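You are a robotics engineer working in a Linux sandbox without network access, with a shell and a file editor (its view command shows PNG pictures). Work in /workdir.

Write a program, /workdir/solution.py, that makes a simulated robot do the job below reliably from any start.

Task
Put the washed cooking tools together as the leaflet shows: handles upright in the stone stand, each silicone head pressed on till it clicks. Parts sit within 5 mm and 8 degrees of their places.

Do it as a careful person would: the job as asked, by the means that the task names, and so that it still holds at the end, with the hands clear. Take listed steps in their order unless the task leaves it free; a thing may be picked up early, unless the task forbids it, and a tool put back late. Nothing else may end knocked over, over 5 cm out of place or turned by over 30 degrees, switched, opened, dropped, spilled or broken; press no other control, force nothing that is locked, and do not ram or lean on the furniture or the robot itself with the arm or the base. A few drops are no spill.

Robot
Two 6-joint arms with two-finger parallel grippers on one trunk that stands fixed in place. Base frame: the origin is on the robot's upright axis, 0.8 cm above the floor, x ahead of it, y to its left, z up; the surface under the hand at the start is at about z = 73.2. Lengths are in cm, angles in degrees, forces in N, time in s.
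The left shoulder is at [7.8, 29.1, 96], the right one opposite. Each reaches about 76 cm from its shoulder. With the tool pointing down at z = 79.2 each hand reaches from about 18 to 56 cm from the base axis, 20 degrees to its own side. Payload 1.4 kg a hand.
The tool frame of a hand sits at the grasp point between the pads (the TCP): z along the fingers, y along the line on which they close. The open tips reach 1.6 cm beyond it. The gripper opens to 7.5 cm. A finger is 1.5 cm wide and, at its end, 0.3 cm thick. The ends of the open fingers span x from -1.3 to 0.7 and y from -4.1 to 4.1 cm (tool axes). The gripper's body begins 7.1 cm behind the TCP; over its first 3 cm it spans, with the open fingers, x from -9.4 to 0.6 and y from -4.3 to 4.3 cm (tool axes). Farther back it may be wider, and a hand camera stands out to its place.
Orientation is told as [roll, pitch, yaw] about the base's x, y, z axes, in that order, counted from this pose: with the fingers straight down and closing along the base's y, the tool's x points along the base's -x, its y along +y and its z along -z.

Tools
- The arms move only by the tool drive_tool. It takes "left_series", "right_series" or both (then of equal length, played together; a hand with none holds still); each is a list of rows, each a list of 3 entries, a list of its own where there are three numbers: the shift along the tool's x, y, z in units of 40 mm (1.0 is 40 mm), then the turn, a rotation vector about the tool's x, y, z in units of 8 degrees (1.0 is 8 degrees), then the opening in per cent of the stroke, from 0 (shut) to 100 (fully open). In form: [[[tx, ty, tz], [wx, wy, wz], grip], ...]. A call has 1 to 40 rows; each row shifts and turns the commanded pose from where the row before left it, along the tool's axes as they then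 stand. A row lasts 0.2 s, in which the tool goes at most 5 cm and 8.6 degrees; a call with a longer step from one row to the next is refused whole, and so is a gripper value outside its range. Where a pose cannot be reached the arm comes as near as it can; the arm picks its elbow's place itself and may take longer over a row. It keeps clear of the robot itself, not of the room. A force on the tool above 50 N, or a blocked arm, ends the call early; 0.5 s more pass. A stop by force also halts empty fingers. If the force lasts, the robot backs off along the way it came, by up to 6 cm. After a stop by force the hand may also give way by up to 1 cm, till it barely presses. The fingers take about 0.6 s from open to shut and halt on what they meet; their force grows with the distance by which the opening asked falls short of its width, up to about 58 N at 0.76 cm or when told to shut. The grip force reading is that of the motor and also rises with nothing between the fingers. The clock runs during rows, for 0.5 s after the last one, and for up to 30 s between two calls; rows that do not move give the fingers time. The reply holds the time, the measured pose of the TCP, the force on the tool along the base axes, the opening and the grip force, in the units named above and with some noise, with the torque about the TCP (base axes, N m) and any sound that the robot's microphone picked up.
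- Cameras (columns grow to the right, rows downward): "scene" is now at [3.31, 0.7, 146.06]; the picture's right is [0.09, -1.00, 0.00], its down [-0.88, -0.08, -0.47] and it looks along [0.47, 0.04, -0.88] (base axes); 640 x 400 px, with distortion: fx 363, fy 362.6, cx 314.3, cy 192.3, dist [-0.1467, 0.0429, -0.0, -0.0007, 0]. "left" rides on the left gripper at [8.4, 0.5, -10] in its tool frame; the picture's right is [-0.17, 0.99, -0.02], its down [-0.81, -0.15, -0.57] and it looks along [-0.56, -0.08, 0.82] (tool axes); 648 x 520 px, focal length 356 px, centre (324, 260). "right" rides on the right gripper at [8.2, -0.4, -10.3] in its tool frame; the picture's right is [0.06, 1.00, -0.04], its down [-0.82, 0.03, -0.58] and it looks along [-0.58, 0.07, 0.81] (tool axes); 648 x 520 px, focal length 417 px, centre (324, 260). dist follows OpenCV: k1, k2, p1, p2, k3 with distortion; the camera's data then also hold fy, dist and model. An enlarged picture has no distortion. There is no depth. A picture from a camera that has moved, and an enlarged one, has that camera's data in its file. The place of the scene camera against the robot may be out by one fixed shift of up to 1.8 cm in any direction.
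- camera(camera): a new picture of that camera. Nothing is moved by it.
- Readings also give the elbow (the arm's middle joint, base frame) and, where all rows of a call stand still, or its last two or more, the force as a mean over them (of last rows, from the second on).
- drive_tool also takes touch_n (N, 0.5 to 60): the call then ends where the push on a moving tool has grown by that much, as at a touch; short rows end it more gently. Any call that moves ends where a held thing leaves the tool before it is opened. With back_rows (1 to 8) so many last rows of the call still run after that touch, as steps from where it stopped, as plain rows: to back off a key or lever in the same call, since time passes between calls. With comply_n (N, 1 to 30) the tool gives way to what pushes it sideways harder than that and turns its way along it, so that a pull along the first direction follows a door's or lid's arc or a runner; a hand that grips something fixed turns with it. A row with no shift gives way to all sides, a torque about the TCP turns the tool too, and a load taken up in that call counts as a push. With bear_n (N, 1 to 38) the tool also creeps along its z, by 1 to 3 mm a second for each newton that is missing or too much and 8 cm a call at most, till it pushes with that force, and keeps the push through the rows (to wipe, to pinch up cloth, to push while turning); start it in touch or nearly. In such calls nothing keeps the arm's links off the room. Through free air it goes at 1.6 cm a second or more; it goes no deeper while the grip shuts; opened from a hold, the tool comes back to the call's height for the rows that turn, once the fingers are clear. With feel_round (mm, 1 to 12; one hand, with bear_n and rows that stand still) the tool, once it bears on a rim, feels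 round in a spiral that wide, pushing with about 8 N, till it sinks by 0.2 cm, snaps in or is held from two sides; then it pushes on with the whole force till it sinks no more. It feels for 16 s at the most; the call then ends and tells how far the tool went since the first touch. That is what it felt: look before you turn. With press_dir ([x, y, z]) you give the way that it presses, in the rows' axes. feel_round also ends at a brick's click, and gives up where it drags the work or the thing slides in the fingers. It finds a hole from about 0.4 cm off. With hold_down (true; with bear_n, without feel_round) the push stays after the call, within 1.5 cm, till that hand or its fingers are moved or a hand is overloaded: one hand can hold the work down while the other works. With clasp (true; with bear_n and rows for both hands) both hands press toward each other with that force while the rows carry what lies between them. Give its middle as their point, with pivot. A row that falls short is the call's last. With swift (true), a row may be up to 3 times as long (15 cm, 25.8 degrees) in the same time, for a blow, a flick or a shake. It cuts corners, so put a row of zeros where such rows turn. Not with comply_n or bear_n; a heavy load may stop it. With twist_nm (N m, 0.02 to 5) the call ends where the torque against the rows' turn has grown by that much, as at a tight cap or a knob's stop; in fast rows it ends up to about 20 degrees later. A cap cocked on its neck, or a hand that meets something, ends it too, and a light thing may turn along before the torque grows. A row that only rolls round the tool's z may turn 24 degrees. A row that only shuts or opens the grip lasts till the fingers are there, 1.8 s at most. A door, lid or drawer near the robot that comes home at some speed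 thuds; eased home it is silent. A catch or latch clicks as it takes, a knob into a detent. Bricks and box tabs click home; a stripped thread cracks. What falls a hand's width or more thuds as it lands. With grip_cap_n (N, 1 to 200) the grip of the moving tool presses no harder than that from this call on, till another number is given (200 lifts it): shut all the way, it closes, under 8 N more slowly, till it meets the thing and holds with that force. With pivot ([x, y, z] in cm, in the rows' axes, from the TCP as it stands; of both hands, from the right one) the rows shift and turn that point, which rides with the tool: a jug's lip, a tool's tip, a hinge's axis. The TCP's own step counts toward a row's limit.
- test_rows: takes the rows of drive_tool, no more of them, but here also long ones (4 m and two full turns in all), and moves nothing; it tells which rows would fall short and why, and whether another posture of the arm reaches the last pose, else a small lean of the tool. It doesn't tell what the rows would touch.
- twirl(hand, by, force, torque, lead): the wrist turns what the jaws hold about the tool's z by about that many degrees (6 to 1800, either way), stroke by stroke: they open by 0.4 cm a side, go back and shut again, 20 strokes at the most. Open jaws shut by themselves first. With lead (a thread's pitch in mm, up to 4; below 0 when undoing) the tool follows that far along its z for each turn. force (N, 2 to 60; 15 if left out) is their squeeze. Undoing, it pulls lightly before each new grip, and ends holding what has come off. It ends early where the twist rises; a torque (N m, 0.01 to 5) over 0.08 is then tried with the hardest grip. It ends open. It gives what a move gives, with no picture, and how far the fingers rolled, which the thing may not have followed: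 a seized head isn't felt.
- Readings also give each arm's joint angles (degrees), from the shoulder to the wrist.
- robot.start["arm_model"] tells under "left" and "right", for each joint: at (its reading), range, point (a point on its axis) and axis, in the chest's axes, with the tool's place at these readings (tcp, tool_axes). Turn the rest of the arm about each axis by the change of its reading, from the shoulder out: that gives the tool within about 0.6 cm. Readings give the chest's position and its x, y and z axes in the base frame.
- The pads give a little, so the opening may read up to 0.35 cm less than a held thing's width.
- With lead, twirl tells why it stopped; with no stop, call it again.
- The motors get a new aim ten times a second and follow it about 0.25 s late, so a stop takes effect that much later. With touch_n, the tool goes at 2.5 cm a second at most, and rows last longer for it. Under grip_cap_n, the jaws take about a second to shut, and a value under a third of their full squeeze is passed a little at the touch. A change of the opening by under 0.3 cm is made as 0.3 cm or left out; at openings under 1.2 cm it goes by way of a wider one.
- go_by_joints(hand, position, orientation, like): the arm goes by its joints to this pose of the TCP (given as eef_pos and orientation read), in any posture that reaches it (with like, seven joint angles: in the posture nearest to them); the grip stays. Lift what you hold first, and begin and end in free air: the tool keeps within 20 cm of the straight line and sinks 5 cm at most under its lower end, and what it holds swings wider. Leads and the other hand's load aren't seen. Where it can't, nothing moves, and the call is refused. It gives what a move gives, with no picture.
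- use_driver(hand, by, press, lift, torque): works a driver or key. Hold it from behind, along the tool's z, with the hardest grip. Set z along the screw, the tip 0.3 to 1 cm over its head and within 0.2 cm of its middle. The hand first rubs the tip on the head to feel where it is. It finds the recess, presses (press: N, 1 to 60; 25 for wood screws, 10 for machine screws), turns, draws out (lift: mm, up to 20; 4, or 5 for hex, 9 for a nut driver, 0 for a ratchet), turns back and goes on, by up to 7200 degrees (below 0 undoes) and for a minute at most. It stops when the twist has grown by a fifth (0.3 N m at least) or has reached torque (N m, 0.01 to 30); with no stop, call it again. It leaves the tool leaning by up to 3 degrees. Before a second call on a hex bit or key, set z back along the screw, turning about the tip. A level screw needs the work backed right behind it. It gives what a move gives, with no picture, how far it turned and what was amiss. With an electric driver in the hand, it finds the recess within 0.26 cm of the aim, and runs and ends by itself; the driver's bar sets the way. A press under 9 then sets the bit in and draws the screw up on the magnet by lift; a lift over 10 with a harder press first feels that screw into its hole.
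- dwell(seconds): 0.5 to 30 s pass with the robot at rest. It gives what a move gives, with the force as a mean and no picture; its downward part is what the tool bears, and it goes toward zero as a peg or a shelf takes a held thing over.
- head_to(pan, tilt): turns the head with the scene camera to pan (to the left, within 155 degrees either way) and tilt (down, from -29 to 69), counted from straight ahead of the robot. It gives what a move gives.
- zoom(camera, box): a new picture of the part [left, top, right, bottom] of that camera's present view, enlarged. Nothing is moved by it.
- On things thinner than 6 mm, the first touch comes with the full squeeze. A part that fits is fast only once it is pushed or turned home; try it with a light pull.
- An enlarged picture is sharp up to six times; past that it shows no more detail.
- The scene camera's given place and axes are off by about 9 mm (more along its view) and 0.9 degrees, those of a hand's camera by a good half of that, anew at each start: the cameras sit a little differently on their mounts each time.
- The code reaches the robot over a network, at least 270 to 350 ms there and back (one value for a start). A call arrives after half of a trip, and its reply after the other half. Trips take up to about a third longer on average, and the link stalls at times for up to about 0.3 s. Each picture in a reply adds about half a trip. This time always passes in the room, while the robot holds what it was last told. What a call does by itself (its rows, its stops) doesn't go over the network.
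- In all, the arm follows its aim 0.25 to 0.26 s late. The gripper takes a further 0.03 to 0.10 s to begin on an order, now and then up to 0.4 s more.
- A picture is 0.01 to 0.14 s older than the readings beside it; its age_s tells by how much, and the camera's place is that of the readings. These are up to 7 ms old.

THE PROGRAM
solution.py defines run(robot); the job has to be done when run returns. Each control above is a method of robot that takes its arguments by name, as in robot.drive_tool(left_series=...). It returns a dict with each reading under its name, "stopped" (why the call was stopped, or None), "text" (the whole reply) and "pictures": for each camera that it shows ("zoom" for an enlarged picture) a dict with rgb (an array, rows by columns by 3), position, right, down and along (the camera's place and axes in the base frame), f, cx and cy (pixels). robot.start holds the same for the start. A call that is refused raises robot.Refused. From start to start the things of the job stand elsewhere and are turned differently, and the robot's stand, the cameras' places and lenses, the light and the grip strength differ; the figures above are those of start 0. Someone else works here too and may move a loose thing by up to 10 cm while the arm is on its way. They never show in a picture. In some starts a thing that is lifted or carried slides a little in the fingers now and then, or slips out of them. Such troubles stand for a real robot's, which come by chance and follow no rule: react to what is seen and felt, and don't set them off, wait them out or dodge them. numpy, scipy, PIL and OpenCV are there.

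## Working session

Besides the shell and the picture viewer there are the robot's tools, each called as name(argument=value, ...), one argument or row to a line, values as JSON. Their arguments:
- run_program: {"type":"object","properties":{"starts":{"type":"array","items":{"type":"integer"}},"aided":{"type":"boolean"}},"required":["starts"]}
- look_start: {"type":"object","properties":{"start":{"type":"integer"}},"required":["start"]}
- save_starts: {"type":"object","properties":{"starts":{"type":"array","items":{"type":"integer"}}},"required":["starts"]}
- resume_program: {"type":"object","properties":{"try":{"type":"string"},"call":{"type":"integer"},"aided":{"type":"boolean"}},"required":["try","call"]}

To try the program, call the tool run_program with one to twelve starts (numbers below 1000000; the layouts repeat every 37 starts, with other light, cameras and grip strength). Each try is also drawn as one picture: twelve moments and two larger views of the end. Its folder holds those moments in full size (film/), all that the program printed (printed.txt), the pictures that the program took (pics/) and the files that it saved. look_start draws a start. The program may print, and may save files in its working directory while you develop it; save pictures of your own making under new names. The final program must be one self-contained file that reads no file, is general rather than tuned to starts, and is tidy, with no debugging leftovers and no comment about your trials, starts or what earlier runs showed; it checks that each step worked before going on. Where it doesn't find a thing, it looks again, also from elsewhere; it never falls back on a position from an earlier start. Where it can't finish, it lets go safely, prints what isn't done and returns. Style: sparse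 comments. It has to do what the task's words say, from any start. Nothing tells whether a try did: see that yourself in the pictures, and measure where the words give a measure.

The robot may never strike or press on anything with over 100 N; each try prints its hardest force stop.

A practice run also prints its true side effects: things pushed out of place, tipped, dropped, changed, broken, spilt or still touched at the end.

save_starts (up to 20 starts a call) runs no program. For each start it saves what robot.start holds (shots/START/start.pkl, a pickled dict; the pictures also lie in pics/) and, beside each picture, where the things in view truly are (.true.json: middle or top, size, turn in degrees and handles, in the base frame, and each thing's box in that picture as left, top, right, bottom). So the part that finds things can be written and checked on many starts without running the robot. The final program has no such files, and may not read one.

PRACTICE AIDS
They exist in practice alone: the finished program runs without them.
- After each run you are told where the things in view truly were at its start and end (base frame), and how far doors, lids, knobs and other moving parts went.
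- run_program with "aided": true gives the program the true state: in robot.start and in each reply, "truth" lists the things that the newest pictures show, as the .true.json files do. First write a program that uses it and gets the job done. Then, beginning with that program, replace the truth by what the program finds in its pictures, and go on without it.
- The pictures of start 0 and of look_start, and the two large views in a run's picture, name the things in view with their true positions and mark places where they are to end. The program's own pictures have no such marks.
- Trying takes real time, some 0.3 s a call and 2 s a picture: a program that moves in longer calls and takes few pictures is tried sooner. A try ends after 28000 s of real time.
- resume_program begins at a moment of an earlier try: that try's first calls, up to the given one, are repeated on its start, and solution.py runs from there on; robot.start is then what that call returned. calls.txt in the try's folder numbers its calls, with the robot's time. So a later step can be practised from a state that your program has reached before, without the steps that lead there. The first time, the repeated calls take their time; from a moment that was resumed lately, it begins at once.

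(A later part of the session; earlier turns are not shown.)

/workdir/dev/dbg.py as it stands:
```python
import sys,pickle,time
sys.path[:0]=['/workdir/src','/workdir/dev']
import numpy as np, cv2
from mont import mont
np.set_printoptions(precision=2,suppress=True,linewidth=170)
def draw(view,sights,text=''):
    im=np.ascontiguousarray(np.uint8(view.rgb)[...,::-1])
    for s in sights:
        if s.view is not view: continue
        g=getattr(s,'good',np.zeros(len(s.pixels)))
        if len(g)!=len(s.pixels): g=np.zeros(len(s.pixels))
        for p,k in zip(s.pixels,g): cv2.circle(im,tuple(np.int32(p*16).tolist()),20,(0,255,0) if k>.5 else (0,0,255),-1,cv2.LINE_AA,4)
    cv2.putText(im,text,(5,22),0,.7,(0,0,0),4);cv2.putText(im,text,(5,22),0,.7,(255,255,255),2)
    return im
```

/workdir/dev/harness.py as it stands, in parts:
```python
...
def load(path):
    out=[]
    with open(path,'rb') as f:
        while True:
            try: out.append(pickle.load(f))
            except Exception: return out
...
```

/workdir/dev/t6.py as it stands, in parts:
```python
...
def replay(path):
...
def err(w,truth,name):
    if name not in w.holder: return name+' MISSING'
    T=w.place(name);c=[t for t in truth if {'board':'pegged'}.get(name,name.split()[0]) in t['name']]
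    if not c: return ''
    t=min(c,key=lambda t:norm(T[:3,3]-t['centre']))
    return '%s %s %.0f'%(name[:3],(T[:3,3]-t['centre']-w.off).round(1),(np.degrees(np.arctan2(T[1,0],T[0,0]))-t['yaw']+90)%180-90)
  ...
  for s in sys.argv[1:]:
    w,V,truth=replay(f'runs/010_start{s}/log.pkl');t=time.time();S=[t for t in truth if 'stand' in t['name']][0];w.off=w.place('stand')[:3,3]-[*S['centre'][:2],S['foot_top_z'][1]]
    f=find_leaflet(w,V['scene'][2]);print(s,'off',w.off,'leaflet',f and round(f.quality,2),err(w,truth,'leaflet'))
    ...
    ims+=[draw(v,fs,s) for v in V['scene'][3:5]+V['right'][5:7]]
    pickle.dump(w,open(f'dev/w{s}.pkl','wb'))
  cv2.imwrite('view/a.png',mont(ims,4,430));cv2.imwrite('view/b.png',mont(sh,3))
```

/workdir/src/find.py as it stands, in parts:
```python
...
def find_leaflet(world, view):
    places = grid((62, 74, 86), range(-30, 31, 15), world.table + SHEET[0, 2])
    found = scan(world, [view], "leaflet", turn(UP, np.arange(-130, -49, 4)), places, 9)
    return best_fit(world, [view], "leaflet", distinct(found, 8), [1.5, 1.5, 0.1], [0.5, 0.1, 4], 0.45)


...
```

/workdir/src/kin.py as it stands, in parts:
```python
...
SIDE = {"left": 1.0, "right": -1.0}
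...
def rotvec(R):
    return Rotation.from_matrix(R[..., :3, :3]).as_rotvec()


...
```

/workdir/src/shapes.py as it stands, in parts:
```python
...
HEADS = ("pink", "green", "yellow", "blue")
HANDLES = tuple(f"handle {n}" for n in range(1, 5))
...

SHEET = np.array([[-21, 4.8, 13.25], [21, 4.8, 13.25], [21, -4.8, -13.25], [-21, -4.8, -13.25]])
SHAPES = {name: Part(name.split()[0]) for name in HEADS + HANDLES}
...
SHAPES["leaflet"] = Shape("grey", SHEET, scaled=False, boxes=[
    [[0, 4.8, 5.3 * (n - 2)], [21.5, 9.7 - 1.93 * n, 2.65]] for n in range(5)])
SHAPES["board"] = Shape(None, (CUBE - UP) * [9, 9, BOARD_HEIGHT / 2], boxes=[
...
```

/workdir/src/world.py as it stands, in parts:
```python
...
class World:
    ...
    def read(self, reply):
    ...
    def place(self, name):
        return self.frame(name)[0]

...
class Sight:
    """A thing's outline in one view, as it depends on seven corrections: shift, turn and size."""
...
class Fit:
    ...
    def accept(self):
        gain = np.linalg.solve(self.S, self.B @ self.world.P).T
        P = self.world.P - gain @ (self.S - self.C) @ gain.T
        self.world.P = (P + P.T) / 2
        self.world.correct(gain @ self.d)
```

View /workdir/view/a.png

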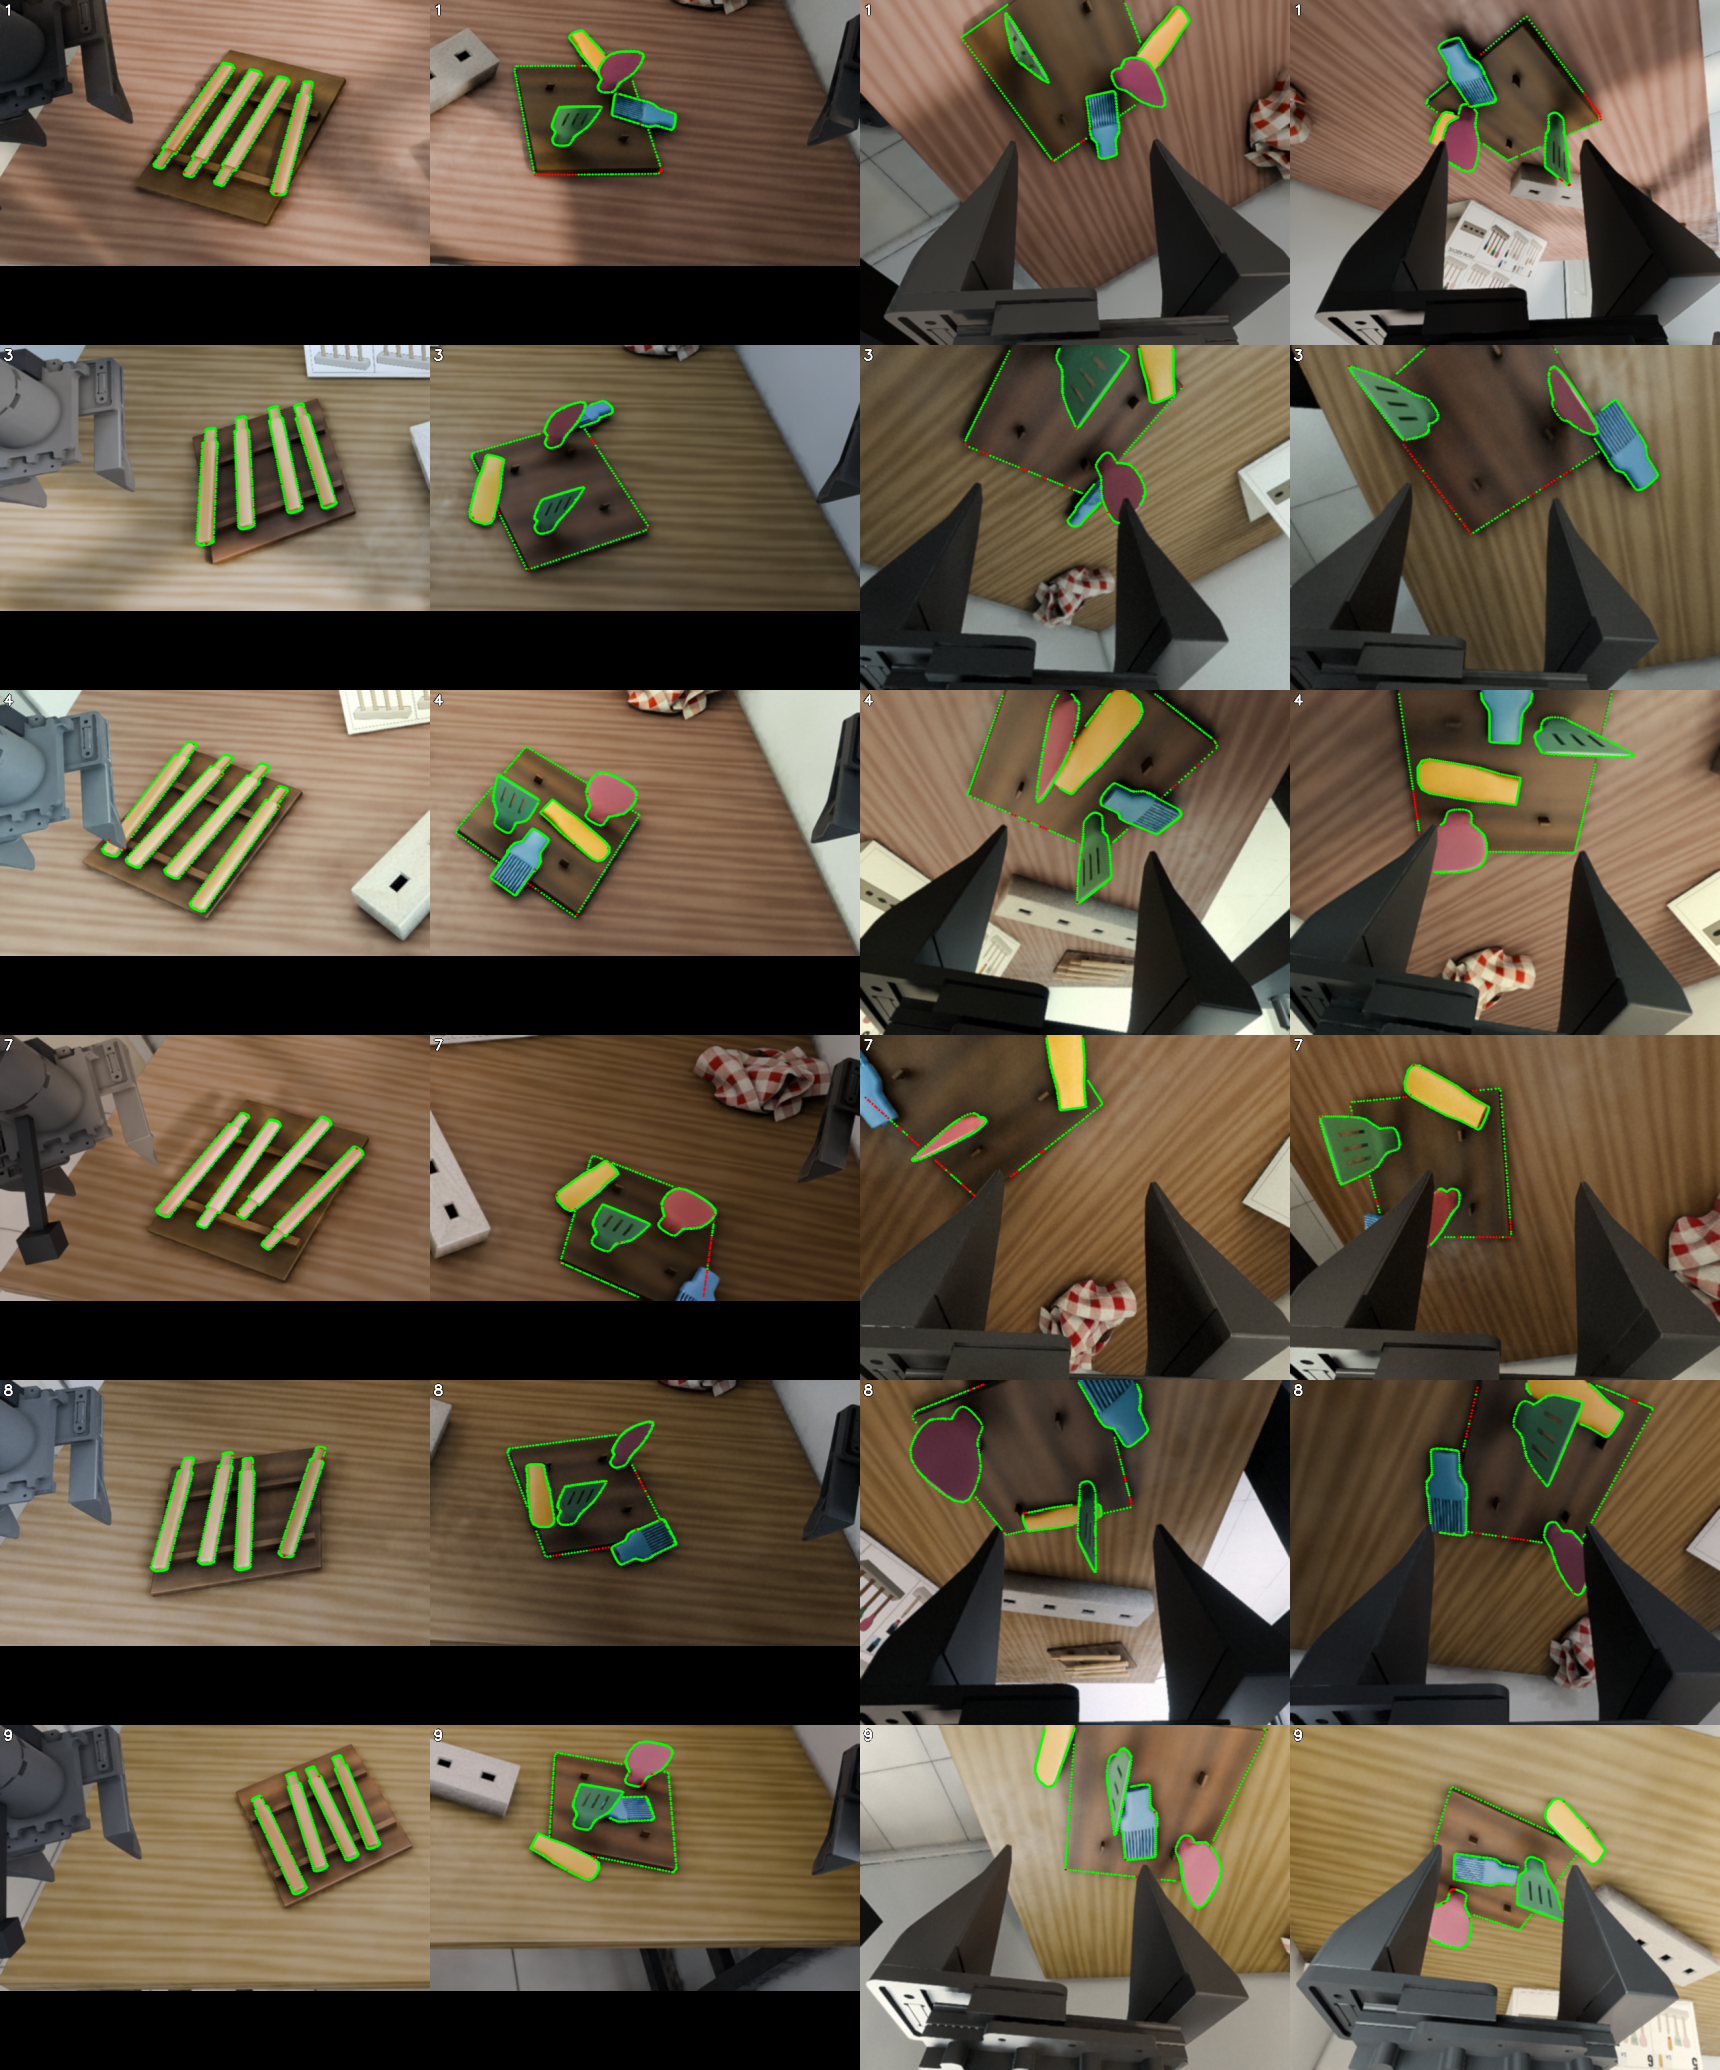

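View /workdir/view/b.png

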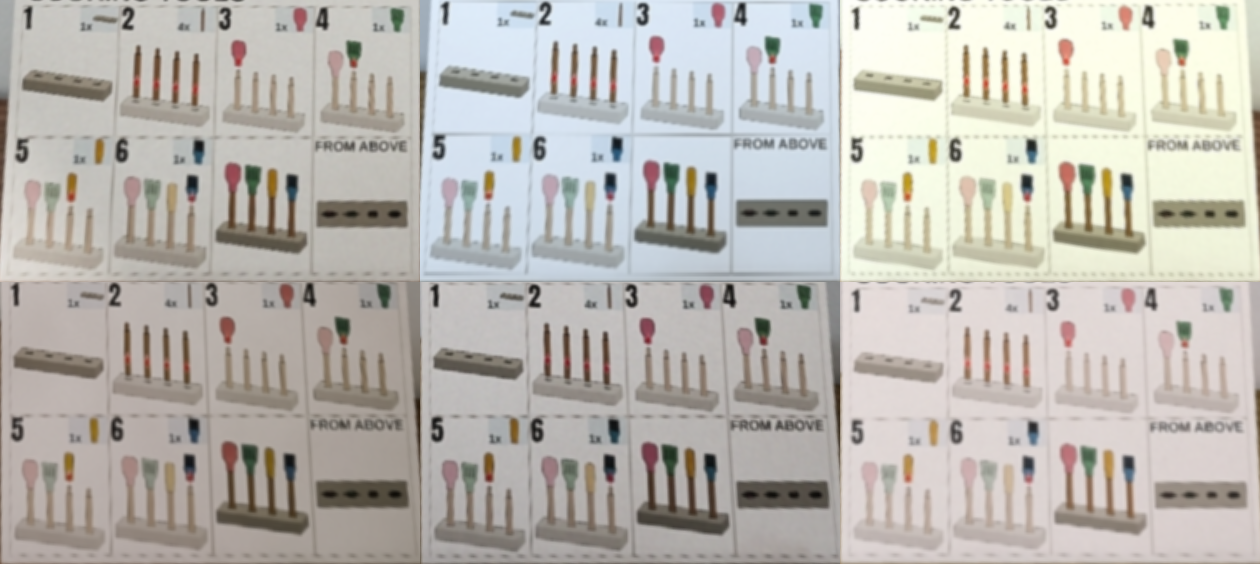

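```bash
cd /workdir && python - <<'E'
p='src/shapes.py';s=open(p).read()
s=s.replace("[[-21, 4.8, 13.25], [21, 4.8, 13.25], [21, -4.8, -13.25], [-21, -4.8, -13.25]]","[[-21, 6.8, 13.2], [21, 6.8, 13.2], [21, -6.8, -13.2], [-21, -6.8, -13.2]]")
s=s.replace("[[0, 4.8, 5.3 * (n - 2)], [21.5, 9.7 - 1.93 * n, 2.65]] for n in range(5)]","[[0, 2.9 + 1.36 * n, 5.3 * (n - 2)], [21.3, 9.7 - 1.36 * n, 2.65]] for n in range(5)]")
open(p,'w').write(s)
E
cat > dev/t7.py <<'E'
from t6 import *
import copy,world
i0=Sight.__init__
def init(s,w,v,n):
    i0(s,w,v,n)
    if n!='stand' and n not in SIDE: s.noise[6,6]=.03**2
Sight.__init__=init
for s in sys.argv[1:]:
    w,V,truth=replay(f'runs/010_start{s}/log.pkl');S=[t for t in truth if 'stand' in t['name']][0];w.off=w.place('stand')[:3,3]-[*S['centre'][:2],S['foot_top_z'][1]]
    print(s,'k %.4f +- %.4f'%(w.scale/(S['size'][0]/30),w.P[0,0]**.5),w.off,'scene',w.value['scene'][:3,3],np.degrees(rotvec(w.value['scene'])))
    f=find_leaflet(copy.deepcopy(w),V['scene'][2]);print('  leaf',f.quality,err(f.world,truth,'leaflet'),f.d[6])
    w1=pickle.load(open(f'dev/w{s}.pkl','rb'))
    for n in HANDLES+HEADS:
        if n in w1.holder: w.put(n,w1.place(n),1.5,5)
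    for n in HANDLES[:1]+HEADS:
        if n not in w.holder: continue
        w2=copy.deepcopy(w);vs=V['scene'][3:4]+V['left'][5:] if n in HANDLES else V['scene'][4:5]+V['right'][5:]
        f=Fit(w2,vs,n,8);f.accept();print('  ',err(w2,truth,n),'scale%',f.d[6::7]*100,'%.2f %.0f'%(f.quality,f.surprise))
E
python dev/t7.py 1 3 4 9
```

```text
1 k 1.0066 +- 0.0036 [ 0.12 -0.43 -0.31] scene [-0.55  0.39 -1.48] [ 0.08  0.6  -0.14]
  leaf 0.8584028018202918 lea [-1.8 -0.2 -0.1] 0 0.006573024783540049
   han [ 0.   0.4 -0.3] 0 scale% [ 0.63 -0.16 -0.03  0.03] 0.97 6
   pin [-0.1 -0.1 -0. ] 0 scale% [-0.56 -0.31 -1.24 -1.18] 0.98 4
   gre [-0.2 -0.1 -0. ] -0 scale% [ 0.42  0.42 -1.48 -2.03] 0.97 6
   yel [-0.1 -0.2 -0.3] -1 scale% [0.14 1.84 0.22 2.35] 0.99 7
   blu [-0.6 -0.2 -0. ] -1 scale% [ 0.38  0.46  0.45 -0.22] 0.98 4
3 k 1.0070 +- 0.0057 [-0.24 -0.03 -0.58] scene [-0.48 -0.63 -1.24] [ 1.17 -0.19 -0.55]
  leaf 0.8514571177874135 lea [-1.9 -0.1 -0.1] 1 0.007276960430814938
   han [0.2 0.3 0. ] -0 scale% [-0.08 -0.02  0.01  0.15] 0.98 4
   pin [ 0.1 -0.2 -0. ] 0 scale% [-1.6  -1.94  0.2  -0.34] 0.98 9
   gre [ 0.  -0.1  0.1] 0 scale% [-0.41 -0.64  0.27 -1.28] 0.99 7
   yel [ 0.3 -0.2 -0.2] 0 scale% [1.65 2.3 ] 0.99 3
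   blu [ 0.2 -0.2  0.1] 1 scale% [0.18 0.77 0.29 1.82] 0.91 6
4 k 1.0099 +- 0.0051 [-0.52  0.11 -0.55] scene [-0.51 -0.47 -0.52] [0.57 0.46 0.42]
  leaf 0.8628342905465294 lea [-1.8 -0.2 -0.1] -0 0.011643566850604303
   han [-0.2  0.2 -0.2] 1 scale% [ 0.3  -0.21 -0.15  2.04] 0.98 2
   pin [ 0.5 -0.5 -0. ] 1 scale% [0.37 0.33 0.95 0.74] 0.99 3
   gre [ 0.3 -0.3 -0.1] 1 scale% [ 0.75  0.36 -0.69  2.06] 0.99 5
   yel [ 0.4 -0.4 -0.1] 1 scale% [ 0.52 -0.07  0.71  0.75] 0.97 3
   blu [ 0.3 -0.4  0. ] 0 scale% [0.64 0.5  2.52 2.16] 0.98 4
9 k 1.0082 +- 0.0052 [ 0.26 -0.44 -0.49] scene [-0.35 -0.02 -1.94] [ 0.03 -0.39  0.33]
  leaf 0.8589509449917252 lea [-1.9 -0.2 -0. ] 0 0.009645307002611903
   han [ 0.   0.3 -0.2] 0 scale% [0.88 1.06 0.84 0.63] 0.98 3
   pin [-0.  -0.1  0.2] -0 scale% [-0.12 -0.48 -0.39 -0.83] 0.96 1
   gre [ 0.  -0.1  0. ] 1 scale% [ 0.08 -0.34 -0.34 -0.8 ] 1.00 2
   yel [ 0.1 -0.1 -0.1] 0 scale% [ 0.22 -0.88 -0.46 -0.65] 0.98 3
   blu [-0.  -0.1  0.2] -0 scale% [ 0.97 -0.34  0.56  0.15] 0.99 2
```

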